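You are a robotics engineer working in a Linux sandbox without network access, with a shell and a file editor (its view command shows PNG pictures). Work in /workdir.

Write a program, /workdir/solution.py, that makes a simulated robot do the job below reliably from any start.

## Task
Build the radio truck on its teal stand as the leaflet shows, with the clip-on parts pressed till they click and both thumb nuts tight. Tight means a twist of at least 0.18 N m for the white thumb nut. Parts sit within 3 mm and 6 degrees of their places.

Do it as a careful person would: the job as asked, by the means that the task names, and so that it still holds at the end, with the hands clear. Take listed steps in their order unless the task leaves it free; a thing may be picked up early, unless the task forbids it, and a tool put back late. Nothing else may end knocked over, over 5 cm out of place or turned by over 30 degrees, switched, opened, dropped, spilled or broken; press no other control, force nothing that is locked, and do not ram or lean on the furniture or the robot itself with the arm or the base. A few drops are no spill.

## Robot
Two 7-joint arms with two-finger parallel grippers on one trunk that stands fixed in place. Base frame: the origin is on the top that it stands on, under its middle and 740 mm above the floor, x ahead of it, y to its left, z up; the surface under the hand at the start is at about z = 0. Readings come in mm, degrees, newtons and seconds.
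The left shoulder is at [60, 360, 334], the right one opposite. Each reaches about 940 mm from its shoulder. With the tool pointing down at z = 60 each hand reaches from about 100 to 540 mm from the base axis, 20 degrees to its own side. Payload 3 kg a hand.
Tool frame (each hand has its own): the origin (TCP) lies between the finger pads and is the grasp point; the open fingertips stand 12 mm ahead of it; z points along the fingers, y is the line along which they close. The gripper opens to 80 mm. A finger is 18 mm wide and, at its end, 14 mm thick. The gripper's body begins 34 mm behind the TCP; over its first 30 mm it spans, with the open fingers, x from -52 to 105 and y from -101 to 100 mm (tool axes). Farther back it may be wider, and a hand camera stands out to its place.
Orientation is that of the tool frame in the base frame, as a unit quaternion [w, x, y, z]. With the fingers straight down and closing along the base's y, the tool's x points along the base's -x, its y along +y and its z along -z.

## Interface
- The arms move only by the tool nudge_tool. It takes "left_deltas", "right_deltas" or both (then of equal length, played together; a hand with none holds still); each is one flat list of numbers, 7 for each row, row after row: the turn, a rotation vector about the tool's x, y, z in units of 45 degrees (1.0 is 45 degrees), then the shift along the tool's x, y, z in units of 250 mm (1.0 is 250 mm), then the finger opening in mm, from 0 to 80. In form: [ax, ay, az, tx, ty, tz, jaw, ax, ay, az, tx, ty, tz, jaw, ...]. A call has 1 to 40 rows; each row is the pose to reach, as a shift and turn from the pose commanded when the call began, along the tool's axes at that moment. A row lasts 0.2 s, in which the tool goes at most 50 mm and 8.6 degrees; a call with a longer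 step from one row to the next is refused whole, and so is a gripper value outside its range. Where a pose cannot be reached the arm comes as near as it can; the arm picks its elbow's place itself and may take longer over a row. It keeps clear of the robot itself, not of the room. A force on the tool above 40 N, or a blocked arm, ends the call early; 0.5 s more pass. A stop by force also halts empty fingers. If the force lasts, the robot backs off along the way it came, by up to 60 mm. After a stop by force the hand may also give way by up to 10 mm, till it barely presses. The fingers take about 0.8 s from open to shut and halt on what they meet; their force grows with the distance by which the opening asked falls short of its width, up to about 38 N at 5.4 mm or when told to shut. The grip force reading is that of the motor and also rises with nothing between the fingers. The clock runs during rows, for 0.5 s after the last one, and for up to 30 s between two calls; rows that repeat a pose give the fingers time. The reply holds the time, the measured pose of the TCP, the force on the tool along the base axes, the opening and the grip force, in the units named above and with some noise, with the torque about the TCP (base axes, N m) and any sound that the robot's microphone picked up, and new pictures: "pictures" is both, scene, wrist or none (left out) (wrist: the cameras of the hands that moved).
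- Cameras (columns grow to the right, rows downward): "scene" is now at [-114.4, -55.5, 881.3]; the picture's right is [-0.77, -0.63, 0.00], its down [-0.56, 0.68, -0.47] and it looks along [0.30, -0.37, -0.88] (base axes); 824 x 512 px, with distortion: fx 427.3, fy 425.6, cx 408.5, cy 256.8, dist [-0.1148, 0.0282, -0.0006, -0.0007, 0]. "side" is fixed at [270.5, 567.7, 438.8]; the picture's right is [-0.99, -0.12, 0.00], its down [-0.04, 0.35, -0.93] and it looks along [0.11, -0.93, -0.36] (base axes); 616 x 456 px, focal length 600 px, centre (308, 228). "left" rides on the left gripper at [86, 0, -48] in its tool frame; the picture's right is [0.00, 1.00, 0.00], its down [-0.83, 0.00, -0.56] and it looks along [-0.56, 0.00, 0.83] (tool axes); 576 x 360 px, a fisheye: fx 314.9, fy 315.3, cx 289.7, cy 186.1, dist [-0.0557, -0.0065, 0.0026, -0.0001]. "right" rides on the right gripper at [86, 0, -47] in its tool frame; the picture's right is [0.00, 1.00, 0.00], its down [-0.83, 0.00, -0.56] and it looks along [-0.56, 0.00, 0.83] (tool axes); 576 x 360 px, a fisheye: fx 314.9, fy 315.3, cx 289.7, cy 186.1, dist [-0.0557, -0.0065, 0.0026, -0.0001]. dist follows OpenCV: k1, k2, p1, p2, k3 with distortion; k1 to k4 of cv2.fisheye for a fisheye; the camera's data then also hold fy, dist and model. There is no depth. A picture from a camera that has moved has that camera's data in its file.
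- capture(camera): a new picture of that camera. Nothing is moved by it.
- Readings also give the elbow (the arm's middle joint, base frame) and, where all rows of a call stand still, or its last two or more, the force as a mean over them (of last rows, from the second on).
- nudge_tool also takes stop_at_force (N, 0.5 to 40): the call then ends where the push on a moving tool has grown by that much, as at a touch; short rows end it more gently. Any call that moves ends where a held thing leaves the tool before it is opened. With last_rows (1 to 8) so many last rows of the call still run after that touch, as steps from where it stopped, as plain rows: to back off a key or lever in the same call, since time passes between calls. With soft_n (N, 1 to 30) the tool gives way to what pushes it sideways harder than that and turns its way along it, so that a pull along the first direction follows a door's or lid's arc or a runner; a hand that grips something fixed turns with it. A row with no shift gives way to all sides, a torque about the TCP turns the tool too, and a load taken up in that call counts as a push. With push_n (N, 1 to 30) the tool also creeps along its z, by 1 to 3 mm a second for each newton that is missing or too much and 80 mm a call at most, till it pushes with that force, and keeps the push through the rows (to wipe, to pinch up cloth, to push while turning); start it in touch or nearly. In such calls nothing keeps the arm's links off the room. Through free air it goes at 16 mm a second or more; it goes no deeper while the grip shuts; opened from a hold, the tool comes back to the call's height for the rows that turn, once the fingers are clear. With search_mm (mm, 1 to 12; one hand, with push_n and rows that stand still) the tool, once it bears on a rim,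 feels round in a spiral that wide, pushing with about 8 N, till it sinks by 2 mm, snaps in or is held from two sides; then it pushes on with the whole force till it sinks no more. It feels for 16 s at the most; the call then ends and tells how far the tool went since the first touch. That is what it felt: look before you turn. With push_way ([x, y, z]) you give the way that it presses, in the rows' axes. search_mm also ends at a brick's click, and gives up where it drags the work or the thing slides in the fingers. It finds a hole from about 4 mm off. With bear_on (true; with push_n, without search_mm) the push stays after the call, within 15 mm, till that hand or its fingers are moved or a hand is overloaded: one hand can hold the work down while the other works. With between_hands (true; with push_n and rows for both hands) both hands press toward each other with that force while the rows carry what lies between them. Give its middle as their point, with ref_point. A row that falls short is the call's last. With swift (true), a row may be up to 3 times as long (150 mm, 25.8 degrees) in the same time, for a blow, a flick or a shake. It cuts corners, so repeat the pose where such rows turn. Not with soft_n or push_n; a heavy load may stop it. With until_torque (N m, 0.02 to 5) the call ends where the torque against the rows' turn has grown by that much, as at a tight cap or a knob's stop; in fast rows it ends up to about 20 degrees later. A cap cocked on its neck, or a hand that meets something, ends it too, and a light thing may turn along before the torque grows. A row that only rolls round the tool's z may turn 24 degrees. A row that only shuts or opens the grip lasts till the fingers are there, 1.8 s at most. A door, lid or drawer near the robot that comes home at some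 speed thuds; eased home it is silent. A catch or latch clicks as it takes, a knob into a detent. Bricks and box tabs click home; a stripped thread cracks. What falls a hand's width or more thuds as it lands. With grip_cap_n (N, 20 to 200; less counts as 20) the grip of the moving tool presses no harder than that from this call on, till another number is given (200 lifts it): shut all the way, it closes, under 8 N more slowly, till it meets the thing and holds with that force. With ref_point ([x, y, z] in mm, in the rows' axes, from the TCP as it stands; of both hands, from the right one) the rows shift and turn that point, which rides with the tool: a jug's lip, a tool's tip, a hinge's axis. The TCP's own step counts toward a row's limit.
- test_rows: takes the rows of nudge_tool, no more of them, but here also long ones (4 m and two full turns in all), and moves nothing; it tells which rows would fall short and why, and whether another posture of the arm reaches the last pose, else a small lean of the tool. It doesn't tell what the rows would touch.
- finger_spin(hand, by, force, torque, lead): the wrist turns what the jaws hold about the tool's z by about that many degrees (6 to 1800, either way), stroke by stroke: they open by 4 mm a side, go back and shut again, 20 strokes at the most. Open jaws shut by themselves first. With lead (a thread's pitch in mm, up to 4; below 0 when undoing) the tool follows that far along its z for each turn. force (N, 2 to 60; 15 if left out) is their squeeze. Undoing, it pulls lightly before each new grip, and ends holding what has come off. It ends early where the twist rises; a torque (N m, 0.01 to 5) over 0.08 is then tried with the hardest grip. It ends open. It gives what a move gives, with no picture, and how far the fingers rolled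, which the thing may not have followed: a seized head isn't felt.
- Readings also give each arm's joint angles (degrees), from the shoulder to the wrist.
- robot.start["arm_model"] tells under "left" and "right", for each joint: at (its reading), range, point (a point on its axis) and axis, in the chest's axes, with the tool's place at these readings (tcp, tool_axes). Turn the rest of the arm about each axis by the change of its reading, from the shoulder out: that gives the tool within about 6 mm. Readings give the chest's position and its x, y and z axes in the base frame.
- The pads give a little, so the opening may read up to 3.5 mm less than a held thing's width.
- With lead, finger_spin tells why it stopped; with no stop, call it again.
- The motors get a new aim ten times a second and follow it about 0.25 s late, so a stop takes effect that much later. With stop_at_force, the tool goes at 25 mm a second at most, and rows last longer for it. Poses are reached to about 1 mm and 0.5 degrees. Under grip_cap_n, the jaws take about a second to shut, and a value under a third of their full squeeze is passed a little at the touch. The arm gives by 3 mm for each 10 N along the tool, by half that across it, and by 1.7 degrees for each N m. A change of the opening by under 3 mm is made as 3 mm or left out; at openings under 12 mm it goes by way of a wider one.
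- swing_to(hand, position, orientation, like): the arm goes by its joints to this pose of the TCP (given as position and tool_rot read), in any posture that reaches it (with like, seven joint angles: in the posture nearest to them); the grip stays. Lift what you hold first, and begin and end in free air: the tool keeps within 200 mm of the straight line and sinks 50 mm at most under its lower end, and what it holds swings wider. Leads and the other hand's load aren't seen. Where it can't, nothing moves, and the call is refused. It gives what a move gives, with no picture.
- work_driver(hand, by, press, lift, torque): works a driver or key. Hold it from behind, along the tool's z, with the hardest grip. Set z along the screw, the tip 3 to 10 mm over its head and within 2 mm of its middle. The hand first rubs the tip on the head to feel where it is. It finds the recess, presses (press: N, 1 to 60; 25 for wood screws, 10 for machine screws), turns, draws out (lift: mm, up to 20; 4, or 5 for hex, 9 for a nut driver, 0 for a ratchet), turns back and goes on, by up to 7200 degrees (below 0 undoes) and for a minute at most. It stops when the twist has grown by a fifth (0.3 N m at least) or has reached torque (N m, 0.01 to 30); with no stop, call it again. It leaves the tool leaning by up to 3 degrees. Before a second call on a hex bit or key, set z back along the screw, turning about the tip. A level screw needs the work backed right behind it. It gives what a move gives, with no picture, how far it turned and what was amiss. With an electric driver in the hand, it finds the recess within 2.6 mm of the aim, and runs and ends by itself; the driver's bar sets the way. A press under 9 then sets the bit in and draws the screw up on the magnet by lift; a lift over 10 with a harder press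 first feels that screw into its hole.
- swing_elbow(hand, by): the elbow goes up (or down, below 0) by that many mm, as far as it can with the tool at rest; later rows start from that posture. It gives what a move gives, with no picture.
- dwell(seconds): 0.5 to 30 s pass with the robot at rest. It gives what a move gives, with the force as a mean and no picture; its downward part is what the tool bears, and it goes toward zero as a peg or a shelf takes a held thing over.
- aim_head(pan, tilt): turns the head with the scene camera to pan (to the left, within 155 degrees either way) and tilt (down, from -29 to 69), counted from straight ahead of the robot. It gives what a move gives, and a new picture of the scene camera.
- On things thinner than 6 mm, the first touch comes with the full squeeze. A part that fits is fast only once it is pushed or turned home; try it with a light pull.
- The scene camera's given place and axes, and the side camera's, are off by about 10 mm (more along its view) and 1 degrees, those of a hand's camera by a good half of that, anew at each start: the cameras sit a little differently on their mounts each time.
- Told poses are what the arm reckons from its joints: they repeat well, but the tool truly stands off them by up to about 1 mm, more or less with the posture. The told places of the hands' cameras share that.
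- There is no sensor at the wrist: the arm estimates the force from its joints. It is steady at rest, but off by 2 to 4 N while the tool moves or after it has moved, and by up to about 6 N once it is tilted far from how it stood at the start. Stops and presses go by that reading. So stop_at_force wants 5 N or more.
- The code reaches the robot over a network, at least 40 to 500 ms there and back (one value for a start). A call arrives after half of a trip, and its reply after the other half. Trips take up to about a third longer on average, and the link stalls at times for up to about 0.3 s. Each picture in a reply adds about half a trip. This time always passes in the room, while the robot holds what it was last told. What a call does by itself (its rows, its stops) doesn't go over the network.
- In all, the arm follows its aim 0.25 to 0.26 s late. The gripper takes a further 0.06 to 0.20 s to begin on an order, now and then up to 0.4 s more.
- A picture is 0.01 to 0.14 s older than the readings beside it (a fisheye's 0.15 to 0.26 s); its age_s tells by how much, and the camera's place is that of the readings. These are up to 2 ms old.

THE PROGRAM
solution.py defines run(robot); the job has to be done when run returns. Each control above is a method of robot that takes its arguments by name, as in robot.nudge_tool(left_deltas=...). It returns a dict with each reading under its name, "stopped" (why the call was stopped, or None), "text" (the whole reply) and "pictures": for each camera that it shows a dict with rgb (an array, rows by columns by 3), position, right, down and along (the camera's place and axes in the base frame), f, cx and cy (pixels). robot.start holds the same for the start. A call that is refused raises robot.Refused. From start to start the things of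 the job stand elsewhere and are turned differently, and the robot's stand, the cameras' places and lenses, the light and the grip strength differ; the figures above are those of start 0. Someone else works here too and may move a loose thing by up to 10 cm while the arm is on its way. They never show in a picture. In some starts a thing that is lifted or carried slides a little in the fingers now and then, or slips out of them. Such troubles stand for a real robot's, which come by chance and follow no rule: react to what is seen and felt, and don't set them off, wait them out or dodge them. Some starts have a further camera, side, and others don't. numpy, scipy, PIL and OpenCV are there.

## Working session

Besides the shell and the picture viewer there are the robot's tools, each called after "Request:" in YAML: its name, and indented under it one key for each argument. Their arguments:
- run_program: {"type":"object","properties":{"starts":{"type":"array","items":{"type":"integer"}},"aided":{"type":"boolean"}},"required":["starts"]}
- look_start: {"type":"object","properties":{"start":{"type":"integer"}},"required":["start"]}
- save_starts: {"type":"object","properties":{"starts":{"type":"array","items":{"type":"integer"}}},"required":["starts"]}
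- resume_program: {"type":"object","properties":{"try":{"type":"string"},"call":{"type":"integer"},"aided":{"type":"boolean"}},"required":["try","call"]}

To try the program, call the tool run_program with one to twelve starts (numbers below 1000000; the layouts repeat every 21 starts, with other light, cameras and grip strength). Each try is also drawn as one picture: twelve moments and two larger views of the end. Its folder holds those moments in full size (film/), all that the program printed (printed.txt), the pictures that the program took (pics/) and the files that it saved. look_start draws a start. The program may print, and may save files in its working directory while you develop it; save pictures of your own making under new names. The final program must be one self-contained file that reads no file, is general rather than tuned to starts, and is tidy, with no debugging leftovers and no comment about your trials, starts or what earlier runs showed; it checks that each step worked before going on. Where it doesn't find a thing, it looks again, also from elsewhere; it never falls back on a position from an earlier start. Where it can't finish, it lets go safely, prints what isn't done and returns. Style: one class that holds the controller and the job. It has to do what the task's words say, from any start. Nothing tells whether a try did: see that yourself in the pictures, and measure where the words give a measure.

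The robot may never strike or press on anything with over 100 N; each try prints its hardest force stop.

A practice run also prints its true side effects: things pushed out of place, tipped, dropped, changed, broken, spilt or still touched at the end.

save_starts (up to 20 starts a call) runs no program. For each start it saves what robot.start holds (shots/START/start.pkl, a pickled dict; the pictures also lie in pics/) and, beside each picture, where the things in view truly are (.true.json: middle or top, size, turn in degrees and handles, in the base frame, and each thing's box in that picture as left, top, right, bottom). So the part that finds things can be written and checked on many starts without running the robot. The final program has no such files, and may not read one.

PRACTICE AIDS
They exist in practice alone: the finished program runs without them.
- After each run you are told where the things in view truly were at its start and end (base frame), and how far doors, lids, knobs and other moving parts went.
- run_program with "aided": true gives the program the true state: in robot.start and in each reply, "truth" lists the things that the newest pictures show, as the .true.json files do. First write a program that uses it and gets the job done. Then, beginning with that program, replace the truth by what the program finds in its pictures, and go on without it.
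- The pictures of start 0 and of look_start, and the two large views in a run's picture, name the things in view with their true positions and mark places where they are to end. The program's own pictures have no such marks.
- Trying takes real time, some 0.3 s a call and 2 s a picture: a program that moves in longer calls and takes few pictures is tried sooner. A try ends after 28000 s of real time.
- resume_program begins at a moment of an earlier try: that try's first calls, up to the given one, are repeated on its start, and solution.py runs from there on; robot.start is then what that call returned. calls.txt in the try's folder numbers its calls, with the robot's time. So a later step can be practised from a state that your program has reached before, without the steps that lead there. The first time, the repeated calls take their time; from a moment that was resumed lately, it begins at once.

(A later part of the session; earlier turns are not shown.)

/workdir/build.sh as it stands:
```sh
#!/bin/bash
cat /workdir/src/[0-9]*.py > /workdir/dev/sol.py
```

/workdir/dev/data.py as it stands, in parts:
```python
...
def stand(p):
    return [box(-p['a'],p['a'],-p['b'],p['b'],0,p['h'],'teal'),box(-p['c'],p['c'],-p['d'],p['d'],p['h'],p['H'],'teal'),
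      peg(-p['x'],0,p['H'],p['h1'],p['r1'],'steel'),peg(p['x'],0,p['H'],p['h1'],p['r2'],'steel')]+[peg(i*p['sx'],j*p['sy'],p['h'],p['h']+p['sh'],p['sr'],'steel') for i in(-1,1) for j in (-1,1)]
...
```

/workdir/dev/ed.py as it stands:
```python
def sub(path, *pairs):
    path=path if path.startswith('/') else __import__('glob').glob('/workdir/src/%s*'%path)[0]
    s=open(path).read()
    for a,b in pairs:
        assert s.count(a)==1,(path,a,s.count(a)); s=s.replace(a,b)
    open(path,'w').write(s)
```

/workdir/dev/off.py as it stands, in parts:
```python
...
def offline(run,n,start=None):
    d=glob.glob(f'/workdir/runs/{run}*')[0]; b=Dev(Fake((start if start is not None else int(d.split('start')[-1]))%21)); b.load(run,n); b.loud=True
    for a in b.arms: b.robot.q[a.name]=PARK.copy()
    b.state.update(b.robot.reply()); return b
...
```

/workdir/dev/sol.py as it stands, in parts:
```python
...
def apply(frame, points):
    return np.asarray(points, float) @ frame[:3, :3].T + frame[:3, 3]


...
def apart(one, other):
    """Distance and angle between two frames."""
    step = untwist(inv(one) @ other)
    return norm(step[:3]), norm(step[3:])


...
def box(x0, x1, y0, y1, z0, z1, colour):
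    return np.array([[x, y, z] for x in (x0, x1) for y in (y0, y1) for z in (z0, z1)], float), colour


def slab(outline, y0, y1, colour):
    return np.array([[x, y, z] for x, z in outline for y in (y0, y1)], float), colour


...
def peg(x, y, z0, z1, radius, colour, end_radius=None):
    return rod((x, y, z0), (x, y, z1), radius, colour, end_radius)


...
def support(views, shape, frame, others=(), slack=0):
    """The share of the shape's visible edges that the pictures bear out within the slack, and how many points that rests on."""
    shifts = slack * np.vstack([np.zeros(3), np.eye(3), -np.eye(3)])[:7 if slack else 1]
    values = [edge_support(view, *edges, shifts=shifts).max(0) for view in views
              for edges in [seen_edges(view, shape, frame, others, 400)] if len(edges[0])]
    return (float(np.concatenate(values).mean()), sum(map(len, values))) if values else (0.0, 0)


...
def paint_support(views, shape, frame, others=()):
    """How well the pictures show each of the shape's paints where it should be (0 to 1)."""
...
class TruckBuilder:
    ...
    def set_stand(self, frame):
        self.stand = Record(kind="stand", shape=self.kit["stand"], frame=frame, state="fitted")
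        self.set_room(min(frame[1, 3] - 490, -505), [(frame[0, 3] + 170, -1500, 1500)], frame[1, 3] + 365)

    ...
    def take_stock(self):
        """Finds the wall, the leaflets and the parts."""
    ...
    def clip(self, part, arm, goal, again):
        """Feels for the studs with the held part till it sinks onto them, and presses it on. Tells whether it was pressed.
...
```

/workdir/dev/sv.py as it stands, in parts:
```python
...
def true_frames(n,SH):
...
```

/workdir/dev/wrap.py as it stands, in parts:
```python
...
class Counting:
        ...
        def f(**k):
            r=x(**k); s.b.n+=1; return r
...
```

```bash
cd /workdir && cat src/35_detect.py
```

```text
# ---------------------------------------------------------------- finding parts on the table

CELL = 1.5
LEVELS = np.array([0, 4, 8, 12, 16, 21, 27, 33, 41, 49, 55])
BINS, RIM = 12, 90
# Logarithms of red over green, blue over green and brightness over the table's, then how far each may stray.
PAINTS = {"black": (0.02, 0, -1.0, 0.12, 0.15, 0.45), "grey": (0, 0.04, -0.45, 0.1, 0.1, 0.35),
          "metal": (0, 0.02, 0, 0.1, 0.1, 0.5), "white": (0.04, -0.05, 0.3, 0.1, 0.1, 0.35),
          "red": (1.0, -0.08, -0.25, 0.45, 0.25, 0.7), "green": (-0.6, -0.45, -0.35, 0.35, 0.3, 0.7),
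          "blue": (-0.3, 0.45, -0.35, 0.25, 0.3, 0.7), "yellow": (0.23, -1.0, -0.3, 0.17, 0.6, 0.8),
          "orange": (0.6, -0.65, -0.4, 0.3, 0.45, 0.7), "amber": (0.5, -1.0, -0.2, 0.25, 0.55, 0.7),
          "brass": (0.17, -0.35, -0.3, 0.14, 0.3, 0.6), "teal": (-0.7, 0, -0.2, 0.45, 0.15, 0.7)}
GLINT = BINS + len(PAINTS)
# Large and plainly coloured parts are found first, so that small grey ones are not mistaken for bits of them.
FINDING_ORDER = ("body", "chassis", "cab", "geared axle", "plain axle", "spare wheel", "roll bar", "battery", "receiver",
                 "seat", "nut", "aerial", "beacon", "bumper", "bull bar", "motor", "exhaust")
UNSTEADY = ("roll bar", "bull bar", "exhaust")


def hues(colours):
    red, green, blue = np.moveaxis(colours, -1, 0)
    return np.log(np.stack([red / green, blue / green, (red + green + blue) / 3], -1))


def likeness(features, paints):
    return 1 / (1 + (((features - paints[..., :3]) / paints[..., 3:]) ** 2).sum(-1) ** 2)


def paint_support(views, shape, frame, others=()):
    """How well the pictures show each of the shape's paints where it should be (0 to 1)."""
    spots, marks = apply(frame, shape.spots), []
    for view in views:
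        shown = np.flatnonzero(in_picture(view, project(view, spots)))
        for blocker in [(shape, frame), *view.blockers, *others]:
            shown = shown[~hidden(*blocker, spots[shown], view.frame[:3, 3])]
        if len(shown):
            features = hues((sample(smoothed(view.image), project(view, spots[shown])) + 2) / view.grey)
            paints = np.array(list(PAINTS.values()))[shape.paints[shown]] * [1, 1, 1, 1.2, 1.2, 2]
            marks += zip(shape.paints[shown], likeness(features, paints))
    paints, values = np.reshape(marks, (-1, 2)).T
    counts = np.bincount(paints.astype(int))
    weights = np.minimum(counts, 8) / np.maximum(counts, 1)
    return float(weights[paints.astype(int)] @ values / max(1, weights @ counts))


def merit_of(views, shape, frame, others):
    return support(views, shape, frame, others)[0] + 0.5 * paint_support(views, shape, frame, others)


def make_map(views, low, high, screens=()):
    """Stacks the views into colours and level edges of the space over a patch of the table, as far as no screen hides it."""
    grid = np.mgrid[low[0]:high[0]:CELL, low[1]:high[1]:CELL].transpose(1, 2, 0)
    sums = np.zeros((len(LEVELS),) + grid.shape[:2] + (6,), np.float32)
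    for view in views:
        eye = view.frame[:3, 3]
        coarse = np.dstack([grid[::4, ::4], np.full(grid[::4, ::4].shape[:2], 10)])
        distance, pixels = norm(coarse - eye, axis=2), project(view, coarse)
        weight = in_picture(view, pixels, 8) * np.clip(3 * eye[2] / distance - 1.6, 0, 1) * (250 / np.maximum(distance, 200))
        for shape, frame in [*view.blockers, *screens]:
            weight[weight > 0] *= ~hidden(shape, frame, coarse[weight > 0], eye)
        weight = cv2.blur(cv2.erode(weight.astype(np.float32), np.ones((3, 3))), (3, 3))
        if weight.sum() < 10:
            continue
        left, top, width, height = cv2.boundingRect((weight > 0).astype(np.uint8))
        inner = np.s_[top:top + height, left:left + width]
        fine = np.mgrid[0:4 * height - 3, 0:4 * width - 3][::-1].transpose(1, 2, 0) / 4
        weight = sample(weight[inner], fine)[..., None]
        for level, height in enumerate(LEVELS):
            pixels = sample(project(view, coarse[inner] + [0, 0, height - 10]).astype(np.float32), fine)
            image = sample(smoothed(view.image), pixels) * (100 / view.grey)
            layer = np.dstack([image, edge_field(image), np.ones_like(weight)]) * weight * in_picture(view, pixels)[..., None]
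            sums[level, 4 * top:4 * top + len(fine), 4 * left:4 * left + fine.shape[1]] += layer
    weights = sums[..., 5:]
    colours = (sums[..., :3] + 1) / (weights + 0.01) + 2
    ground = cv2.resize(colours[0].mean(2), None, fx=0.25, fy=0.25, interpolation=cv2.INTER_AREA)
    ground = cv2.medianBlur(np.clip(ground, 0, 255).astype(np.uint8), 7)
    ground = cv2.blur(cv2.morphologyEx(ground, cv2.MORPH_CLOSE, np.ones((13, 13))), (5, 5))
    colours /= cv2.resize(ground, grid.shape[1::-1])[..., None] + np.float32(1)
    return Record(low=np.array(low[:2], float), grid=grid, colours=colours, edges=sums[..., 3:5] / (weights + 0.3),
                  seen=weights[2, ..., 0])


def evidence(chart):
    """Per level, how well each cell bears out an edge of each direction and each paint (0 to 100), with a rim round it."""
    angles = 2 * np.pi * np.arange(BINS) / BINS
    stack = np.zeros((len(LEVELS), GLINT + 1) + tuple(np.add(chart.seen.shape, 2 * RIM)), np.int8)
    for layers, colours, edges in zip(stack[..., RIM:-RIM, RIM:-RIM], chart.colours, chart.edges):
        edges = cv2.GaussianBlur(edges, (0, 0), 0.7)
        for layer, angle in zip(layers, angles):
            layer[:] = 100 * (edges[..., 1] * np.sin(angle) - edges[..., 0] * np.cos(angle))
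        features = hues(colours)
        for layer, paint in zip(layers[BINS:], PAINTS.values()):
            layer[:] = 100 * likeness(features, np.float32(paint))
        ridge = features[..., 2] - cv2.GaussianBlur(features[..., 2], (0, 0), 4)
        layers[GLINT] = np.clip(ridge * 8, -1, 1.2) * layers[BINS + list(PAINTS).index("metal")]
        layers[BINS + list(PAINTS).index("metal")] *= abs(features[..., 2]) > 0.09
    return stack


def offsets(stack, points, layers):
    """Places in the flattened stack of points given from the chart's corner."""
    cells = (points[:, :2] / CELL).round().astype(int) + RIM
    return np.array([abs(points[:, 2:] - LEVELS).argmin(1), layers, *cells.T]).T @ stack.strides


def scan(stack, cells, template, turns):
    """For each cell, a template's best score over the given turns, and that turn."""
    scores, flat = [], stack.ravel()
    for angle in turns:
        frame = turn("z", angle)
        bins = ((template.angles + angle) * BINS / 180).round().astype(int) % BINS
        edges, spots = offsets(stack, apply(frame, template.edges), bins), offsets(stack, apply(frame, template.spots), template.paints)
        scores.append(flat[cells + edges[:, None]].mean(0) + 0.4 * flat[cells + spots[:, None]].mean(0))
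    return np.max(scores, 0) / 100, np.array(turns)[np.argmax(scores, 0)]


def proposals(chart, stack, busy, shape, templates, count):
    """The best scoring frames of a shape by each of the templates, among the busy cells of the chart."""
    paint, size = BINS + np.bincount(shape.paints).argmax(), int(shape.radius / CELL / 1.5) | 1
    share = cv2.blur(stack[1:8, paint, RIM:-RIM, RIM:-RIM].max(0).astype(np.float32), (size, size))
    busy = busy & (cv2.dilate(share, np.ones((size, size))) > 15)
    cells, places, found = np.argwhere(busy) @ stack.strides[2:], chart.grid[busy], []
    for template in templates if len(cells) else ():
        scores, turns = scan(stack, cells, template, template.turns)
        for _ in range(count):
            best = scores.argmax()
            found.append((scores[best], shift(*places[best]) @ turn("z", turns[best]) @ template.pose))
            scores[norm(places - places[best], axis=1) < 7] = -1
    return sorted(found, key=lambda each: -each[0])


def footprint(chart, shape, frame, margin):
    mask = np.zeros(chart.seen.shape, np.uint8)
    cells = ((apply(frame, shape.skin)[:, :2] - chart.low) / CELL).round().astype(int)
    mask[tuple(cells[((cells >= 0) & (cells < mask.shape)).all(1)].T)] = 1
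    return cv2.distanceTransform(1 - mask, cv2.DIST_L2, 3) <= margin / CELL


def overlap(shape, frame, others):
    """The largest share of a shape that lies well inside one of the others."""
    points = apply(frame, shape.skin[::3])
    return max([(depths(other, apply(inv(place), points)).min(1) < -1.5).mean() for other, place in others
                if norm(apply(place, other.middle) - apply(frame, shape.middle)) < other.radius + shape.radius] + [0])


def settle(views, shape, frame, others):
    """Fits a resting shape to the pictures; where it leans on one of the others, it may be raised and tilted."""
    middle = shift(*apply(frame, shape.middle))
    members = [(shape, inv(middle) @ frame)]
    flat = shift(z=-apply(frame, shape.corners)[:, 2].min()) @ frame
    leans = overlap(shape, shift(z=-2) @ flat, others) > 0 or abs(flat[2, 3] - frame[2, 3]) > 2
    spread = (3, 3, 3, 5, 5, 4) if leans else (3, 3, 0.5, 0.4, 0.4, 4)
    return fit(views, members, middle, spread, others=others) @ members[0][1]


def pin_down(views, shape, frame, others, span, loyalty=0):
    """The best fit of a resting shape near the frame, either way round; turning it round costs the loyalty."""
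    middle = shift(*apply(frame, shape.middle))
    others = [(other, place) for other, place in others
              if norm(apply(place, other.middle) - middle[:3, 3]) < other.radius + shape.radius + 70]
    upright = shape.symmetries[:, :3, :3] @ frame[2, :3] @ frame[2, :3] > 0.98
    step = min(6, 150 / shape.radius)
    turns = [(0,)] if upright.sum() > 2 else [(angle - step, angle, angle + step) for angle in (0, 180)[:3 - upright.sum()]]
    options = [frame] + [search(views, shape, frame, span, np.outer(each, (0, 0, 1)), others) for each in turns]
    options = [settle(views, shape, option, others) for option in options]
    return max(options, key=lambda option: merit_of(views, shape, option, others) - loyalty * apart(option, frame)[1] / 180)


def find_near(views, shape, seat, others):
    """The frame of a part that should be on its seat but may be askew, and the merit of that fit."""
    turns = np.mgrid[-2:3, -2:3, -1:2].reshape(3, -1).T * min(12, 400 / shape.radius) @ seat[:3, :3].T
    options = [seat] + [search(views[-1:], shape, seat, 9, each, others) for each in (turns, [(0, 0, 180)])]
    options = [fit(views, [(shape, np.eye(4))], option, (2, 2, 2, 2, 2, 3), others=others) for option in options]
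    merits = [merit_of(views, shape, option, others) + 0.08 * (option is options[0]) for option in options]
    return options[np.argmax(merits)], max(merits)


def find_parts(chart, views, kit, kinds, others, allowed, tumbled, doubt):
    """Yields (kind, frame, merit) for those of the kinds that the chart shows, given the (shape, frame) pairs known.

    Unless they may have tumbled, parts that stand firmly are only sought the right way up.
    doubt gives for a kind and a frame what is to be taken off its merit."""
    stack, others = evidence(chart), list(others)
    strength = cv2.dilate(cv2.blur(norm(chart.edges[1:7], axis=3).max(0), (5, 5)), np.ones((17, 17)))
    busy = allowed & (chart.seen > 0.1) & ((strength > 0.25) | (norm(hues(chart.colours[3]), axis=2) > 0.3))
    busy[1::2], busy[:, 1::2] = False, False
    for shape, frame in others:
        if shape is not kit["stand"]:
            busy &= ~footprint(chart, shape, frame, 3)
            stack[:, :, RIM:-RIM, RIM:-RIM] *= ~footprint(chart, shape, frame, 1)
    for kind in sorted(kinds, key=FINDING_ORDER.index):
        shape, options = kit[kind], []
        templates = [each for each in shape.templates
                     if tumbled or each.pose[2, 2] > (-0.5 if kind in UNSTEADY else 0.99)]
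        for score, frame in proposals(chart, stack, busy, shape, templates, 6)[:10]:
            near = best_views(views, apply(frame, shape.middle), 6)
            if near and score > 0.3:
                frame = settle(near, shape, frame, others)
                if overlap(shape, frame, others) < 0.03:
                    hidden_away = support(near, shape, frame, others)[1] < 40
                    options.append((merit_of(near, shape, frame, others) + 0.6 * score - 0.3 * hidden_away - doubt(kind, frame), frame))
        merit, frame = max(options, key=lambda each: each[0], default=(0, None))
        if merit > 0.62:
            frame = pin_down(best_views(views, apply(frame, shape.middle), 8), shape, frame, others, shape.radius / 6)
            others.append((shape, frame))
            busy &= ~footprint(chart, shape, frame, 6)
            stack[:, :, RIM:-RIM, RIM:-RIM] *= ~footprint(chart, shape, frame, 2)
            yield kind, frame, merit


def long_lines(chart, axis, length):
    """Where the chart has a long straight edge on the table whose normal is the given axis."""
    strength = np.maximum(chart.edges[0, ..., 0] * (2 * axis - 1), 0)
    strength = cv2.dilate(strength, np.ones((3, 1) if axis == 0 else (1, 3)))
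    size = int(length / CELL) | 1
    return cv2.blur(strength, (size, 1) if axis == 0 else (1, size))


def find_wall(chart, nearest):
    """The y of the crease between the table and the wall on the right, or None."""
    ys = chart.grid[0, :, 1]
    seen = chart.seen > 0.3
    profile = (long_lines(chart, 1, 10) * seen).sum(0) / (seen.sum(0) + 60) * (ys < nearest)
    return ys[profile > 0.6 * profile.max()].max() + 3 if profile.max() > 0.25 else None


def find_easels(chart, nearest):
    """The foot's x and the span in y of each leaflet."""
    feature = np.log(chart.colours[0, ..., 0] / chart.colours[0, ..., 2])
    paper = cv2.blur(((feature > 0.07) & (feature < 0.35)).astype(np.float32), (21, 5))
    feet = (long_lines(chart, 0, 30) > 0.25) & (np.roll(paper, -5, 0) > 0.45) & (chart.grid[..., 0] > nearest)
    feet = cv2.morphologyEx(feet.astype(np.uint8), cv2.MORPH_CLOSE, np.ones((1, 41)))
    count, labels = cv2.connectedComponents(feet)
    found = []
    for label in range(1, count):
        xs, ys = chart.grid[labels == label].T
        ends = ys.min() - 4, ys.max() + (4 if ys.max() < chart.grid[0, -1, 1] - 30 else 600)
        if np.ptp(ys) > (200 if ends[1] - ends[0] < 600 else 30):
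            found.append((np.percentile(xs, 5), *ends))
    return found


def resting_poses(shape, symmetries):
    """The frames in which the shape rests on a table, with its middle over the origin; upright comes first."""
    points = shape.middle + np.mgrid[-11:12, -11:12, -11:12].reshape(3, -1).T * np.ptp(shape.corners, axis=0) / 23
    shape.centre = points[depths(shape, points).min(1) < 0].mean(0)
    planes = np.unique(ConvexHull(shape.corners).equations.round(4) + 0.0, axis=0)
    heights = -(planes[:, :3] @ shape.centre + planes[:, 3])
    feet = shape.centre + planes[:, :3] * heights[:, None]
    stable = (feet @ planes[:, :3].T + planes[:, 3]).max(1) < 0.02
    downs = []
    for down in sorted(planes[stable, :3], key=lambda way: round(way[2], 2) + abs(way[1]) / 10):
        if all((symmetries[:, :3, :3] @ down @ known).max() < 0.96 for known in downs):
            downs.append(unit(down * (abs(down) > 0.03)))
    poses = []
    for down in downs:
        axis = np.cross(down, [0, 0, -1]) if abs(down[2]) < 0.9999 else np.array([0, 1, 0])
        pose = twist(np.r_[0, 0, 0, unit(axis) * np.degrees(np.arccos(np.clip(-down[2], -1, 1)))])
        poses.append(shift(*-apply(pose, shape.middle)[:2], -apply(pose, shape.corners)[:, 2].min()) @ pose)
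    return poses


def make_template(shape, pose, dice):
    """The level edges and painted spots that a resting shape shows from above, and the turns that tell it apart."""
    eyes = [np.array([x, y, 300.0]) for x, y in ((0, 0), (150, 40), (-40, 150), (-150, -40), (40, -150))]
    points, tangents = map(np.vstack, zip(*(outline(shape, pose, eye) for eye in eyes)))
    level = dice.choice(np.flatnonzero((abs(tangents[:, 2]) < 0.6) & (points[:, 2] < LEVELS[-1] + 4)), 110)
    spots = apply(pose, shape.spots)
    shown = np.flatnonzero((sum(~hidden(shape, pose, spots, eye) for eye in eyes) >= 3) & (spots[:, 2] < LEVELS[-1] + 4))
    shown = shown[np.linspace(0, len(shown) - 1, 40).astype(int)]
    alike = (shape.symmetries[:, :3, :3] @ pose[2, :3] @ pose[2, :3] > 0.999).sum()
    span = norm(points[:, :2], axis=1).max()
    return Record(pose=pose, edges=points[level], angles=np.degrees(np.arctan2(tangents[level, 0], -tangents[level, 1])),
                  spots=spots[shown], paints=BINS + shape.paints[shown],
                  turns=np.arange(0, 360 / alike, min(15, 190 / span)))


def make_kit():
    """The shape of each kind of part, with its symmetries and a template for each resting pose."""
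    kit, dice = {}, np.random.default_rng(0)
    for kind, solids in SOLIDS.items():
        shape = kit[kind] = make_shape(solids)
        shape.symmetries = SYMMETRIES[kind]
        inside = depths(shape, shape.skin)
        colours = shape.colours[np.where(inside < 0.01, np.arange(len(solids)), -1).argmax(1)]
        groups = [dice.permutation(np.flatnonzero(colours == paint)) for paint in PAINTS]
        groups = [group[:int(6 * len(group) ** 0.5)] for group in groups]
        shape.spots, shape.paints = shape.skin[np.concatenate(groups)], np.repeat(range(len(PAINTS)), list(map(len, groups)))
        poses = [pose for pose in resting_poses(shape, shape.symmetries) if apply(pose, shape.centre)[2] < 45]
        shape.templates = [make_template(shape, pose, dice) for pose in poses if kind != "stand"]
    for template in kit["exhaust"].templates:
        template.spots = apply(template.pose, np.linspace((0, 0, 3), (0, 0, 40), 20))
        template.paints = np.full(20, GLINT)
    return kit


def best_views(views, point, count):
    """The nearest views that have the point well inside their picture and in plain sight."""
    shown = [view for view in views if in_picture(view, project(view, point), 12)
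             and not any(hidden(*blocker, point[None], view.frame[:3, 3])[0] for blocker in view.blockers)]
    return sorted(shown, key=lambda view: norm(view.frame[:3, 3] - point))[:count]
```

```bash
cd /workdir
cat > /tmp/e1.py <<'E'
from ed import sub
sub('35_', ('''    return support(views, shape, frame, others)[0] + 0.5 * paint_support(views, shape, frame, others)
''','''    """How well the pictures bear out the shape at the frame; paint counts only along with edges, for the table is grey too."""
    edges = support(views, shape, frame, others)[0]
    return edges + 0.5 * paint_support(views, shape, frame, others) * np.clip(edges / 0.2, 0, 1)
'''),('if merit > 0.62:','if merit > 0.52:'))
sub('20_', ('''    solids = [box(-80, 105, -34, 34, 70, 115, ""), peg(10, 0, 0, 70, 48, ""), box(0, 85, -27, 27, 0, 12, ""),
''','''    solids = [box(-80, 76, -29, 29, 60, 130, ""), peg(10, 0, 0, 70, 48, ""), box(0, 84, -25, 25, 0, 12, ""),
'''),('''peg(60, s * 360, 0, 155, foot, ""), peg(60, s * 360, 0, 35, foot + 14, ""),
                   peg(60, s * 360, 140, 290, 62, ""), slab(''','''peg(60, s * 360, 0, 155, foot, ""), peg(60, s * 360, 140, 290, 62, ""),
                   slab('''),
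 ('''peg(0, 0, 12, 15.4, 7.3, "amber", 6)],''','''peg(0, 0, 12, 15.4, 7.3, "amber", 6), peg(0, 0, -0.1, 1, 3.1, "hole")],'''))
E
./py /tmp/e1.py; ./build.sh
cat > dev/t_stock.py <<'E'
from off import *
from sv import true_frames
import sys
def survey_of(n):
    for run in ('058','059','056'):
        g=sorted(glob.glob(f'/workdir/runs/{run}_start{n}/state*.pkl'),key=lambda f:int(f.split('state')[-1][:-4]))
        if g: return f'{run}_start{n}',int(g[0].split('state')[-1][:-4])
def stock(n):
    run,k=survey_of(n); b=offline(run,k); b.parts=[]; b.set_stand(b.stand.frame); b.look_round=lambda:b.first_views; b.quiet=('found',); t=time.time()
    M={}; fp=find_parts
    import sol
    def spy(*a):
        for kind,frame,merit in fp(*a): M[tuple(frame[:3,3].round(2))]=merit; yield kind,frame,merit
    sol.find_parts=spy; b.take_stock(); sol.find_parts=fp
    TF=true_frames(n,b.kit); out=[]
    for p in b.parts:
        if p.state=='lost': out.append(p.kind+':LOST'); continue
        c=[T for k,T in TF if k==p.kind]; m=M[tuple(p.frame[:3,3].round(2))]
        if not c: out+= ['%s(%d,%d):%.2f'%(p.kind[:3],*p.frame[:2,3],m)]; continue
        d=min(norm(apply(T,p.shape.middle)-apply(p.frame,p.shape.middle)) for T in c); a=min(apart(T@S,p.frame)[1] for T in c for S in p.shape.symmetries)
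        if d>3.5 or a>12 or m<0.75: out.append('%s:d%.0f a%.0f m%.2f'%(p.kind,d,a,m))
    pickle.dump((b.stand.frame,b.room,[(p.frame,p.state) for p in b.parts]),open(f'/tmp/stock{n}.pkl','wb'))
    y=b.stand.frame[1,3]; x=b.stand.frame[0,3]
    print(n,b.stand.frame[:2,3].round(),'%.0fs'%(time.time()-t),'wall%.0f'%(b.room[0]-y),[(int(f[0]-x),int(f[1]-y),int(f[2]-y)) for f in b.room[1]],*out,flush=True)
if __name__=='__main__':
    for n in map(int,sys.argv[1:]): stock(n)
    import resource; print(resource.getrusage(0).ru_maxrss//1000,'MB')
E
cd dev; (../py t_stock.py 0 1 2 3 4 5 6 7 8 9 2>&1 | cut -c1-260 > /tmp/a.txt &  ../py t_stock.py 10 11 12 13 14 15 16 17 18 19 2>&1 | cut -c1-260 > /tmp/b.txt; wait); cat /tmp/a.txt /tmp/b.txt
```

```text
0 [ 325. -299.] 32s wall-538 [(194, -221, 200), (194, 385, 1069), (207, 424, 1069), (218, 426, 1069), (240, 427, 1069)] exhaust:d4 a1 m0.57 aerial:d5 a7 m0.82 cab(451,-483):1.07 bea(189,-448):1.10 bea(236,-348):1.05
1 [326.   0.] 33s wall-538 [(179, -166, 263), (188, 385, 1069), (214, 414, 1069), (241, 429, 1069), (245, 429, 1069), (317, 3, 218)] motor:d8 a0 m0.71 bull bar:d4 a0 m1.08 nut:d5 a0 m0.99 cab(458,-311):1.20 bea(485,-204):1.18 bea(341,117):0.71
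2 [326.  -0.] 31s wall-539 [(187, 387, 1069), (194, -106, 321), (205, 423, 1069), (221, 423, 1069)] motor:LOST plain axle:d3 a2 m0.52 exhaust:d245 a102 m0.55 cab(331,-145):0.74 bea(120,184):1.03 beacon:LOST
3 [324.   0.] 30s wall-539 [(188, 385, 1069), (196, -268, 158), (206, 424, 1069), (220, 417, 1069), (262, -206, 74)] motor:LOST receiver:d4 a4 m0.77 geared axle:d291 a125 m1.08 plain axle:d291 a55 m1.06 nut:d348 a2 m0.81 seat:d4 a2 m0.70 exhaust:d121 a21 m0.69
4 [ 325. -301.] 28s wall-538 [(189, 387, 1069), (199, -283, 146), (204, 417, 1069), (214, 429, 1069), (238, 427, 1069)] motor:d2 a1 m0.70 bumper:d393 a131 m0.54 roll bar:d375 a99 m0.59 seat:d5 a0 m0.97 exhaust:d722 a8 m0.65 cab(454,-480):1.15 beacon:LOST beaco
5 [ 325. -199.] 30s wall-538 [(188, 390, 1069), (192, -154, 261), (224, 429, 1069), (234, 420, 1069), (257, 430, 1069), (303, 400, 1069)] motor:LOST plain axle:d1 a2 m0.67 bumper:d3 a179 m0.62 bull bar:d7 a0 m0.53 spare wheel:LOST nut:LOST exhaust:d344 a139 m0
6 [ 276. -250.] 32s wall-539 [(190, 385, 1069), (205, -238, 188), (228, 423, 1069)] motor:d2 a1 m0.65 receiver:d4 a0 m0.90 exhaust:d6 a1 m0.96 cab(510,-576):1.37 bea(176,-205):0.81 bea(218,-385):0.77
7 [325.  -0.] 34s wall-538 [(189, 385, 1069), (201, 417, 1069), (206, -184, 243), (222, 409, 1069), (243, 429, 1069), (251, 423, 1069)] receiver:d5 a5 m0.84 exhaust:d505 a164 m0.68 aerial:d5 a3 m0.75 cab(597,-391):1.22 bea(23,-206):1.30 bea(406,-51):1.02
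8 [324.  -0.] 30s wall-539 [(187, -228, 199), (188, 388, 1069), (206, 418, 1069), (223, 427, 1069), (238, 427, 1069)] motor:LOST exhaust:d4 a1 m0.70 cab(577,-311):1.24 bea(116,-26):1.14 bea(173,-3):0.88
9 [325.   1.] 29s wall-539 [(187, 385, 1069), (198, -276, 152), (205, 423, 1069), (222, 420, 1069)] exhaust:d4 a6 m0.65 cab(488,-392):1.28 bea(27,97):1.29 bea(365,102):0.89
954 MB
10 [326.  -1.] 32s wall-538 [(187, 385, 1069), (196, -241, 184), (212, 421, 1069), (245, 431, 1069), (253, -180, 88)] motor:d6 a1 m0.76 seat:d4 a0 m1.07 exhaust:d229 a86 m0.70 cab(601,-323):1.05 bea(226,247):1.08 bea(178,60):0.78
11 [326.   0.] 32s wall-538 [(188, 384, 1069), (196, -250, 176), (199, 409, 1069), (206, 427, 1069), (220, 409, 1069), (248, 415, 1069)] motor:d153 a174 m0.57 exhaust:d601 a89 m0.63 cab(440,-346):1.10 bea(417,-128):1.00 bea(70,-93):0.99
12 [324.   0.] 31s wall-538 [(187, 385, 1069), (193, -261, 167), (214, 421, 1069), (236, 429, 1069)] motor:d4 a1 m0.58 bumper:d6 a0 m0.88 spare wheel:d5 a7 m1.21 roll bar:d6 a0 m1.02 exhaust:d252 a129 m0.63 cab(481,-373):1.25 bea(249,45):0.73 beacon:LOST
13 [324. -99.] 30s wall-536 [(192, 385, 1069), (201, -173, 252), (220, 414, 1069), (246, 433, 1069)] motor:d2 a0 m0.61 battery:d3 a1 m0.73 exhaust:d440 a2 m0.85 cab(317,-241):0.77 bea(397,-298):0.97 bea(234,-109):0.77
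14 [327. -50.] 30s wall-538 [(187, 390, 1069), (198, -235, 188), (204, 424, 1069), (217, 421, 1069)] motor:d1 a1 m0.55 exhaust:d1 a8 m0.54 cab(451,-459):0.96 bea(261,155):1.09 bea(277,-140):0.93
15 [325. -50.] 33s wall-538 [(190, 386, 1069), (201, 412, 1069), (211, -192, 238), (219, 415, 1069), (244, 430, 1069)] receiver:d4 a1 m0.53 bumper:d4 a180 m0.74 bull bar:d3 a4 m0.63 nut:d4 a3 m0.84 exhaust:d5 a1 m0.53 aerial:d219 a6 m0.72 cab(137,-165):1.08 be
16 [ 326. -200.] 32s wall-538 [(182, -234, 190), (187, 385, 1069), (217, 416, 1069), (244, 428, 1069)] chassis:d0 a0 m0.67 motor:d154 a166 m0.57 receiver:d4 a2 m0.53 plain axle:d4 a3 m0.59 bumper:d7 a180 m0.85 nut:d412 a7 m0.67 seat:d6 a0 m0.74 exhaust:LOST ca
17 [325.   1.] 29s wall-539 [(188, 384, 1069), (201, -219, 213), (200, 412, 1069), (212, 415, 1069), (240, 433, 1069)] motor:d2 a2 m0.65 bull bar:d4 a0 m1.01 exhaust:d4 a3 m0.66 cab(586,-352):1.27 bea(389,169):0.77 bea(295,96):0.76
18 [325.  -0.] 29s wall-538 [(183, -234, 195), (189, 387, 1069), (213, 426, 1069)] motor:d2 a0 m0.74 exhaust:d4 a0 m0.57 cab(432,-326):1.29 bea(155,141):0.89 bea(200,15):0.78
19 [325.  -0.] 26s wall-538 [(184, -235, 186), (187, 388, 1069), (205, 426, 1069), (216, 424, 1069), (240, 433, 1069)] motor:LOST receiver:LOST geared axle:d215 a113 m0.91 plain axle:d216 a67 m0.81 bumper:LOST bull bar:d1 a180 m0.69 nut:d492 a5 m0.74 roll bar:
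1010 MB
```

```bash
cd /workdir && grep -h mount runs/05[89]_start{3,4,5,16,19,12}/log.txt | cut -c1-150; cat src/30_vision.py
```

```text
22 mount left [-2.0 -2.7 -11.9 0.2 0.0 -0.2] [324.5 -0.2 -0.3] [0.67 2282]
72 mount right [-2.4 5.4 -4.8 -0.2 0.6 -0.2] [324.5 0.0 0.4] [0.53 2293]
24 mount left [-2.5 -5.6 4.7 -0.6 -0.2 -0.0] [324.6 -299.8 -0.3] [0.52 2330]
68 mount right [-5.1 -0.5 -9.1 -0.5 -0.2 -0.3] [325.5 -301.0 0.4] [0.60 2335]
21 mount left [-6.4 -2.8 1.4 -0.4 2.9 -6.7] [331.1 -198.0 -0.1] [0.21 2297]
41 mount left [-1.4 1.3 4.8 -0.5 1.9 -0.2] [327.9 -198.1 -0.5] [0.07 4664]
60 mount left [-1.0 3.4 9.9 -0.4 0.2 0.5] [325.2 -199.5 -0.4] [0.60 6972]
108 mount right [2.3 0.5 -10.1 0.2 0.1 -0.3] [324.6 -198.7 0.5] [0.71 2306]
21 mount left [3.5 -4.7 3.2 -0.1 -0.3 -0.0] [324.9 -199.7 -0.1] [0.52 2301]
69 mount right [6.2 -6.8 2.4 -0.1 0.3 0.1] [325.5 -199.8 -0.4] [0.60 2331]
21 mount left [-6.3 1.0 4.0 -0.6 -0.5 -0.3] [324.6 0.7 -0.6] [0.61 2266]
70 mount right [0.6 1.8 -20.4 -0.4 0.1 -0.7] [325.1 -0.1 0.6] [0.58 2295]
21 mount left [-4.5 -0.3 -5.7 -0.4 0.5 -0.0] [325.2 -0.3 0.4] [0.63 2335]
72 mount right [-4.4 -3.2 -5.5 -0.4 -0.1 -0.3] [324.2 0.3 0.3] [0.57 2290]

# ---------------------------------------------------------------- pictures

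def grey_of(rgb):
    """The colour that the grey table has in a picture."""
    pixels = rgb[::4, ::4].reshape(-1, 3) + np.float32(1)
    shares = pixels / pixels.mean(1, keepdims=True)
    plain = np.ptp(shares, axis=1) <= max(0.45, np.percentile(np.ptp(shares, axis=1), 20))
    return np.median(shares[plain], 0) * np.median(pixels[plain])


def make_view(picture, correction):
    """A picture with its lens and its camera's frame, as told and as corrected."""
    told = shift(*picture["position"])
    u, _, v = np.linalg.svd(np.array([picture["right"], picture["down"], picture["along"]], float).T)
    told[:3, :3] = u @ v
    rgb = np.asarray(picture["rgb"], np.uint8)
    return Record(rgb=rgb, image=(rgb.tobytes(), rgb.shape), grey=grey_of(rgb), told=told, frame=told @ correction,
                  blockers=[], focal=np.array([picture["f"], picture.get("fy", picture["f"])]),
                  centre=np.array([picture["cx"], picture["cy"]]), bend=np.array(picture["dist"], float))


@lru_cache(12)
def smoothed(image):
    return cv2.GaussianBlur(np.frombuffer(image[0], np.uint8).reshape(image[1]).astype(np.float32), (0, 0), 0.6)


def bent(view, angle):
    k, square = view.bend, angle * angle
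    return 1 + square * (k[0] + square * (k[1] + square * (k[2] + square * k[3])))


def project(view, points):
    """Pixels of points in a hand camera's fisheye picture."""
    local = (points - view.frame[:3, 3]) @ view.frame[:3, :3]
    radius = np.hypot(local[..., 0], local[..., 1]) + 1e-9
    angle = np.minimum(np.arctan2(radius, local[..., 2]), 1.45)
    return local[..., :2] * (angle * bent(view, angle) / radius)[..., None] * view.focal + view.centre


def rays(view, pixels):
    flat = (np.asarray(pixels, float) - view.centre) / view.focal
    radius = norm(flat, axis=-1) + 1e-9
    angle = radius
    for _ in range(10):
        angle = radius / bent(view, angle)
    local = np.concatenate([flat * (np.sin(angle) / radius)[..., None], np.cos(angle)[..., None]], -1)
    return local @ view.frame[:3, :3].T


def on_level(view, pixels, height):
    ways = rays(view, pixels)
    return view.frame[:3, 3] + ways * ((height - view.frame[2, 3]) / ways[..., 2:])


def in_picture(view, pixels, margin=3):
    height, width = view.rgb.shape[:2]
    x, y = abs(pixels[..., 0] - width / 2), abs(pixels[..., 1] - height / 2)
    return (x < width / 2 - margin) & (y < height / 2 - margin) & (x * x + y * y < (0.545 * width - margin) ** 2)


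def sample(image, pixels):
    pixels = np.asarray(pixels, np.float32)
    flat = pixels.reshape(-1, pixels.shape[-2], 2)
    values = cv2.remap(image, flat[..., 0], flat[..., 1], cv2.INTER_LINEAR, borderMode=cv2.BORDER_REPLICATE)
    return values.reshape(pixels.shape[:-1] + image.shape[2:])


def seen_edges(view, shape, frame, others=(), most=700):
    """The shape's edges that this picture shows past the fingers and the other (shape, frame) pairs."""
    eye = view.frame[:3, 3]
    points, tangents = outline(shape, frame, eye, most)
    keep = np.flatnonzero(in_picture(view, project(view, points), 5))
    for other, place in list(view.blockers) + list(others):
        keep = keep[~hidden(other, place, points[keep], eye)]
    return points[keep], tangents[keep]


def find_edges(view, points, tangents, reach):
    """For each edge point: pixels to the picture's nearest edge, how sure that is, and pixels per mm of motion."""
    pixels = project(view, points)
    along = unit(project(view, points + 0.1 * tangents) - pixels)
    across = along[:, ::-1] * [-1, 1]
    gain = np.stack([((project(view, points + 0.05 * way) - pixels) * across).sum(1) / 0.05 for way in np.eye(3)], 1)
    steps = np.arange(-reach - 1, reach + 1.01, 0.5)
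    line = pixels[:, None] + across[:, None] * steps[:, None]
    profile = sum(sample(smoothed(view.image), line + k * along[:, None]) for k in (-1.2, 0, 1.2)) / 3
    slope = norm(profile[:, 2:] - profile[:, :-2], axis=2)
    middle = slope[:, 1:-1]
    merit = np.sqrt(middle) * (middle >= slope[:, :-2]) * (middle >= slope[:, 2:]) * np.exp(-(steps[2:-2] / reach) ** 2)
    best, rows = merit.argmax(1) + 1, np.arange(len(points))
    before, peak, after = slope[rows, best - 1], slope[rows, best], slope[rows, best + 1]
    offset = steps[best + 1] + 0.25 * (before - after) / np.minimum(before - 2 * peak + after, -1e-6)
    found = (merit.max(1) > 0) & in_picture(view, pixels, reach + 2)
    return np.where(found, offset, 0), found * peak ** 2 / (peak ** 2 + 49), gain


def robust_step(slopes, offsets, weights, stiffness, pull, reach):
    """Least-squares step that discounts stray edges and is held back by a prior."""
    step = np.zeros(slopes.shape[1])
    for _ in range(6):
        weight = weights / (1 + ((offsets - slopes @ step) / max(0.5, reach / 4)) ** 2) ** 2
        step = np.linalg.solve(slopes.T @ (slopes * weight[:, None]) + stiffness,
                               slopes.T @ (weight * offsets) + stiffness @ pull)
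    return step


def fit(views, members, frame, spread, axes=np.eye(3), others=(), reaches=(5, 3, 2, 2, 1.5)):
    """Moves a rigid group of (shape, offset) members till its edges lie on the pictures' edges.

    spread says how far the frame may be off, in shifts along and turns about the given axes."""
    basis = np.kron(np.eye(2), axes)
    stiffness = 3 * basis @ np.diag(np.array(spread, float) ** -2) @ basis.T
    start, edges = frame, []
    for index, reach in enumerate(reaches):
        if index % 2 == 0:
            edges = []
            for view in views:
                for shape, offset in members:
                    rest = [(s, frame @ o) for s, o in members if o is not offset] + list(others)
                    points, tangents = seen_edges(view, shape, frame @ offset, rest)
                    if len(points):
                        edges.append((view, apply(inv(frame), points), tangents @ frame[:3, :3]))
        if not edges:
            return frame
        rows = []
        for view, points, tangents in edges:
            points = apply(frame, points)
            zoom = np.clip(230 / norm(points.mean(0) - view.frame[:3, 3]), 1, max(1, reach / 2))
            offsets, weights, gain = find_edges(view, points, tangents @ frame[:3, :3].T, round(2 * reach * zoom) / 2)
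            rows.append(np.c_[gain, np.radians(np.cross(points - frame[:3, 3], gain)), offsets, weights])
        rows = np.vstack(rows)
        pull = np.r_[start[:3, 3] - frame[:3, 3], untwist(start @ inv(frame))[3:]]
        frame = moved(frame, robust_step(rows[:, :6], rows[:, 6], rows[:, 7], stiffness, pull, reach))
    return frame


def edge_field(image, floor=1.5):
    """Per pixel, how surely a thin edge passes, as a vector at twice the angle of its normal."""
    dx, dy = cv2.Sobel(image, cv2.CV_32F, 1, 0, scale=1 / 8), cv2.Sobel(image, cv2.CV_32F, 0, 1, scale=1 / 8)
    mix = np.full((1, 3), 1 / 3, np.float32)
    xx, yy, xy = (cv2.GaussianBlur(cv2.transform(a * b, mix), (0, 0), 0.7) for a, b in ((dx, dx), (dy, dy), (dx, dy)))
    vectors = cv2.merge([xx - yy, 2 * xy])
    energy = cv2.magnitude(xx - yy, 2 * xy) + 1e-6
    slope = np.sqrt(energy)
    ridge = np.maximum(slope - 0.8 * cv2.GaussianBlur(slope, (0, 0), 3), 0) ** 2
    noise = max(0.5, floor * float(np.median(slope[::3, ::3]))) ** 2
    return vectors * (ridge / (ridge + noise) / energy)[..., None]


@lru_cache(24)
def field_of(image, blur):
    return cv2.GaussianBlur(field_of(image, 0), (0, 0), blur) if blur else edge_field(smoothed(image))


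def edge_support(view, points, tangents, blur=0.0, shifts=np.zeros((1, 3))):
    """For each shift and edge point, how well the picture bears that edge out (-1 to 1)."""
    along = unit(project(view, points + 0.1 * tangents) - project(view, points))
    wanted = np.c_[along[:, 1] ** 2 - along[:, 0] ** 2, -2 * along[:, 0] * along[:, 1]].astype(np.float32)
    pixels = project(view, points + shifts[:, None])
    return np.einsum("spk,pk->sp", sample(field_of(view.image, blur), pixels), wanted) * in_picture(view, pixels)


def support(views, shape, frame, others=(), slack=0):
    """The share of the shape's visible edges that the pictures bear out within the slack, and how many points that rests on."""
    shifts = slack * np.vstack([np.zeros(3), np.eye(3), -np.eye(3)])[:7 if slack else 1]
    values = [edge_support(view, *edges, shifts=shifts).max(0) for view in views
              for edges in [seen_edges(view, shape, frame, others, 400)] if len(edges[0])]
    return (float(np.concatenate(values).mean()), sum(map(len, values))) if values else (0.0, 0)


def search(views, shape, frame, span, turns, others=(), step=1.5):
    """The best fitting frame among level shifts within the span and the given turns about the shape's middle."""
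    line = np.arange(-span, span + 0.01, step)
    shifts = np.array([[x, y, 0] for x in line for y in line])
    middle = shift(*apply(frame, shape.middle))
    best = -np.inf, frame
    for angles in turns:
        place = middle @ twist(np.r_[0, 0, 0, angles]) @ inv(middle) @ frame
        total = np.zeros(len(shifts))
        for view in views:
            points, tangents = seen_edges(view, shape, place, others, 220)
            if len(points):
                blur = round(0.9 * step * view.focal[0] / norm(middle[:3, 3] - view.frame[:3, 3])) / 2
                total += edge_support(view, points, tangents, blur, shifts).sum(1) / (len(points) + 20)
        if total.max() > best[0]:
            best = total.max(), shift(*shifts[total.argmax()]) @ place
    return best[1]


def imprint(view, shape, frame, others):
    """The edges that the picture shows on a held shape past the others, as points and directions in the tool's frame."""
    field, eye = field_of(view.image, 0), view.frame[:3, 3]
    pixels = np.argwhere(norm(field, axis=2) > 0.7)[::2, ::-1]
    pixels = pixels[in_picture(view, pixels, 4)]
    enter, leave = cast(shape, apply(inv(frame), eye), rays(view, pixels) @ frame[:3, :3])
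    depth = np.where(enter < leave + 4, enter, np.inf).min(1)
    pixels, depth = pixels[np.isfinite(depth)], depth[np.isfinite(depth), None]
    angles = np.arctan2(*field[pixels[:, 1], pixels[:, 0]].T[::-1]) / 2
    points, further = (eye + depth * rays(view, pixels + step * np.c_[-np.sin(angles), np.cos(angles)]) for step in (0, 1))
    keep = np.flatnonzero(~np.any([hidden(*blocker, points, eye) for blocker in view.blockers + others], 0))
    keep = keep[::len(keep) // 300 + 1]
    return apply(inv(view.tool), points[keep]), unit(further - points)[keep] @ view.tool[:3, :3]


def best_slide(view, marks, leeway, middle, angles, step, count, blur):
    """Of the slides and turns between the pads round the middle one, the likeliest for these marks, and how well it fits.

    A thing slides down most readily; other ways count for nothing from the leeway on."""
    slides = middle[:3, 3] + step * np.mgrid[-count:count + 1, :1, -count:count + 1].reshape(3, -1).T
    moves = slides @ view.tool[:3, :3].T
    doubts = norm(moves[:, :2], axis=1) / leeway + np.maximum(moves[:, 2] / leeway, -moves[:, 2] / 50)
    found = []
    for angle in untwist(middle)[4] + angles:
        frame = view.tool @ turn("y", angle)
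        scores = edge_support(view, apply(frame, marks[0]), marks[1] @ frame[:3, :3].T, blur, moves).mean(1)
        scores *= np.maximum(1 - doubts - abs(angle) / (4 * leeway), 0)
        found.append((shift(*slides[scores.argmax()]) @ turn("y", angle), scores.max()))
    return max(found, key=lambda each: each[1])


def track(view, marks, leeway, others):
    """How a held thing with this imprint has slid in the tool's frame, if the picture plainly shows it past the others."""
    points, eye = apply(view.tool, marks[0]), view.frame[:3, 3]
    if len(points) < 20 or any(hidden(*other, points - drop, eye).mean() > 0.1 for other in others for drop in (0, [0, 0, 6])):
        return np.eye(4)
    still = best_slide(view, marks, 30, np.eye(4), np.arange(-1, 1.1, 0.5), 0.25, 2, 0)[1]
    rough = best_slide(view, marks, leeway, np.eye(4), np.arange(-24, 25, 3), 1, 11, 1.5)[0]
    slide, score = best_slide(view, marks, leeway, rough, np.arange(-3, 3.1, 0.75), 0.3, 4, 0)
    return slide if score > max(0.25, still + 0.12) else np.eye(4)


def teal_blob(rgb):
    """The pixels of the largest teal patch."""
    hue, colourful, bright = cv2.split(cv2.cvtColor(np.ascontiguousarray(rgb), cv2.COLOR_RGB2HSV))
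    mask = ((abs(hue.astype(int) - 90) < 12) & (colourful > 85) & (bright > 20)).astype(np.uint8)
    count, labels, stats, _ = cv2.connectedComponentsWithStats(cv2.morphologyEx(mask, cv2.MORPH_OPEN, np.ones((3, 3))))
    return np.argwhere(labels == 1 + stats[1:, 4].argmax())[:, ::-1] if count > 1 else np.zeros((0, 2))


def head_ray(picture, pixel):
    lens = np.array([[picture["f"], 0, picture["cx"]], [0, picture.get("fy", picture["f"]), picture["cy"]], [0, 0, 1]])
    flat = cv2.undistortPoints(np.array([[pixel]], float), lens, np.array(picture.get("dist", [0] * 5), float))
    return np.r_[flat.ravel(), 1] @ np.array([picture["right"], picture["down"], picture["along"]])


def rough_mount(views, stand):
    """The camera's correction and the stand's frame that match the stand's teal outline in the pictures."""
    ways = np.array([[np.cos(angle), np.sin(angle)] for angle in np.arange(16) * np.pi / 8])
    blobs = [teal_blob(view.rgb) for view in views]
    extents = [(blob @ ways.T).max(0) for blob in blobs]
    middle = np.median([on_level(view, blob.mean(0), 12) for view, blob in zip(views, blobs)], 0)

    def misfit(values):
        corners = apply(shift(*values[6:8]) @ turn("z", values[8]), stand.corners[:16])
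        for view in views:
            view.frame = view.told @ twist(values)
        misses = [(project(view, corners) @ ways.T).max(0) - extent for view, extent in zip(views, extents)]
        return np.concatenate(misses + [values[:3] / 8, values[3:6]])

    best = min((least_squares(misfit, np.r_[np.zeros(6), middle[:2], yaw], loss="soft_l1") for yaw in (-150, -90, -30)),
               key=lambda result: result.cost).x
    return twist(best), shift(*best[6:8]) @ turn("z", best[8])


def pad_edges(view):
    """Points and directions (base frame) along the edges of both finger pads."""
    ends = PAD_EDGES + [0, view.opening / 2, 0]
    starts, stops = apply(view.tool, np.vstack([ends, ends * [1, -1, 1]])).transpose(1, 0, 2)
    return np.linspace(starts, stops, 10).reshape(-1, 3), np.tile(unit(stops - starts), (10, 1))


def match_pads(views, correction):
    """The camera's correction, shifted across its view so that the finger pads fall on their edges in the pictures."""
    shifts, scores = np.mgrid[-7:7.1:0.5, -7:7.1:0.5, 0:1].reshape(3, -1).T, 0
    for view in views:
        view.frame = view.told @ correction
        scores += edge_support(view, *pad_edges(view), 1.0, -shifts @ view.frame[:3, :3].T).sum(1)
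    return correction @ shift(*shifts[scores.argmax()])


def fit_mount(views, shape, frame, correction, reaches, pads=True):
    """Refines the camera's correction and an upright shape's frame together, on the edges of the shape and the pads."""
    stiffness = 3 * np.diag(np.array([6, 6, 6, 1, 1, 1, 20, 20, 0.5, 10.0]) ** -2)
    for reach in reaches:
        rows = []
        for view in views:
            view.frame = view.told @ correction
            for (points, tangents), free in [(seen_edges(view, shape, frame), 1)] + [(pad_edges(view), 0)] * pads:
                offsets, weights, gain = find_edges(view, points, tangents, reach)
                axes, turning = view.frame[:3, :3], np.radians(np.cross(points - view.frame[:3, 3], gain))
                yawing = np.radians(np.cross(points - frame[:3, 3], gain))[:, 2]
                rows.append(np.c_[-gain @ axes, -turning @ axes, free * gain, free * yawing, offsets, weights * (3 - 2 * free)])
        rows, pull = np.vstack(rows), np.r_[-untwist(correction), 0, 0, -frame[2, 3], 0]
        step = robust_step(rows[:, :10], rows[:, 10], rows[:, 11], stiffness, pull, reach)
        correction, frame = correction @ twist(step), moved(frame, np.r_[step[6:9], 0, 0, step[9]])
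    for view in views:
        view.frame = view.told @ correction
    return correction, frame


def find_mount(views, shape):
    """The camera's correction and the stand's frame, from pictures that show the stand."""
    correction, frame = rough_mount(views, shape)
    correction, frame = fit_mount(views, shape, frame, correction, (6, 4, 3), pads=False)
    frame = max((frame, frame @ turn("z", 180)), key=lambda each: support(views, shape, each)[0])
    return fit_mount(views, shape, frame, match_pads(views, correction), (6, 5, 4, 3, 2, 2, 2, 1.5))
```

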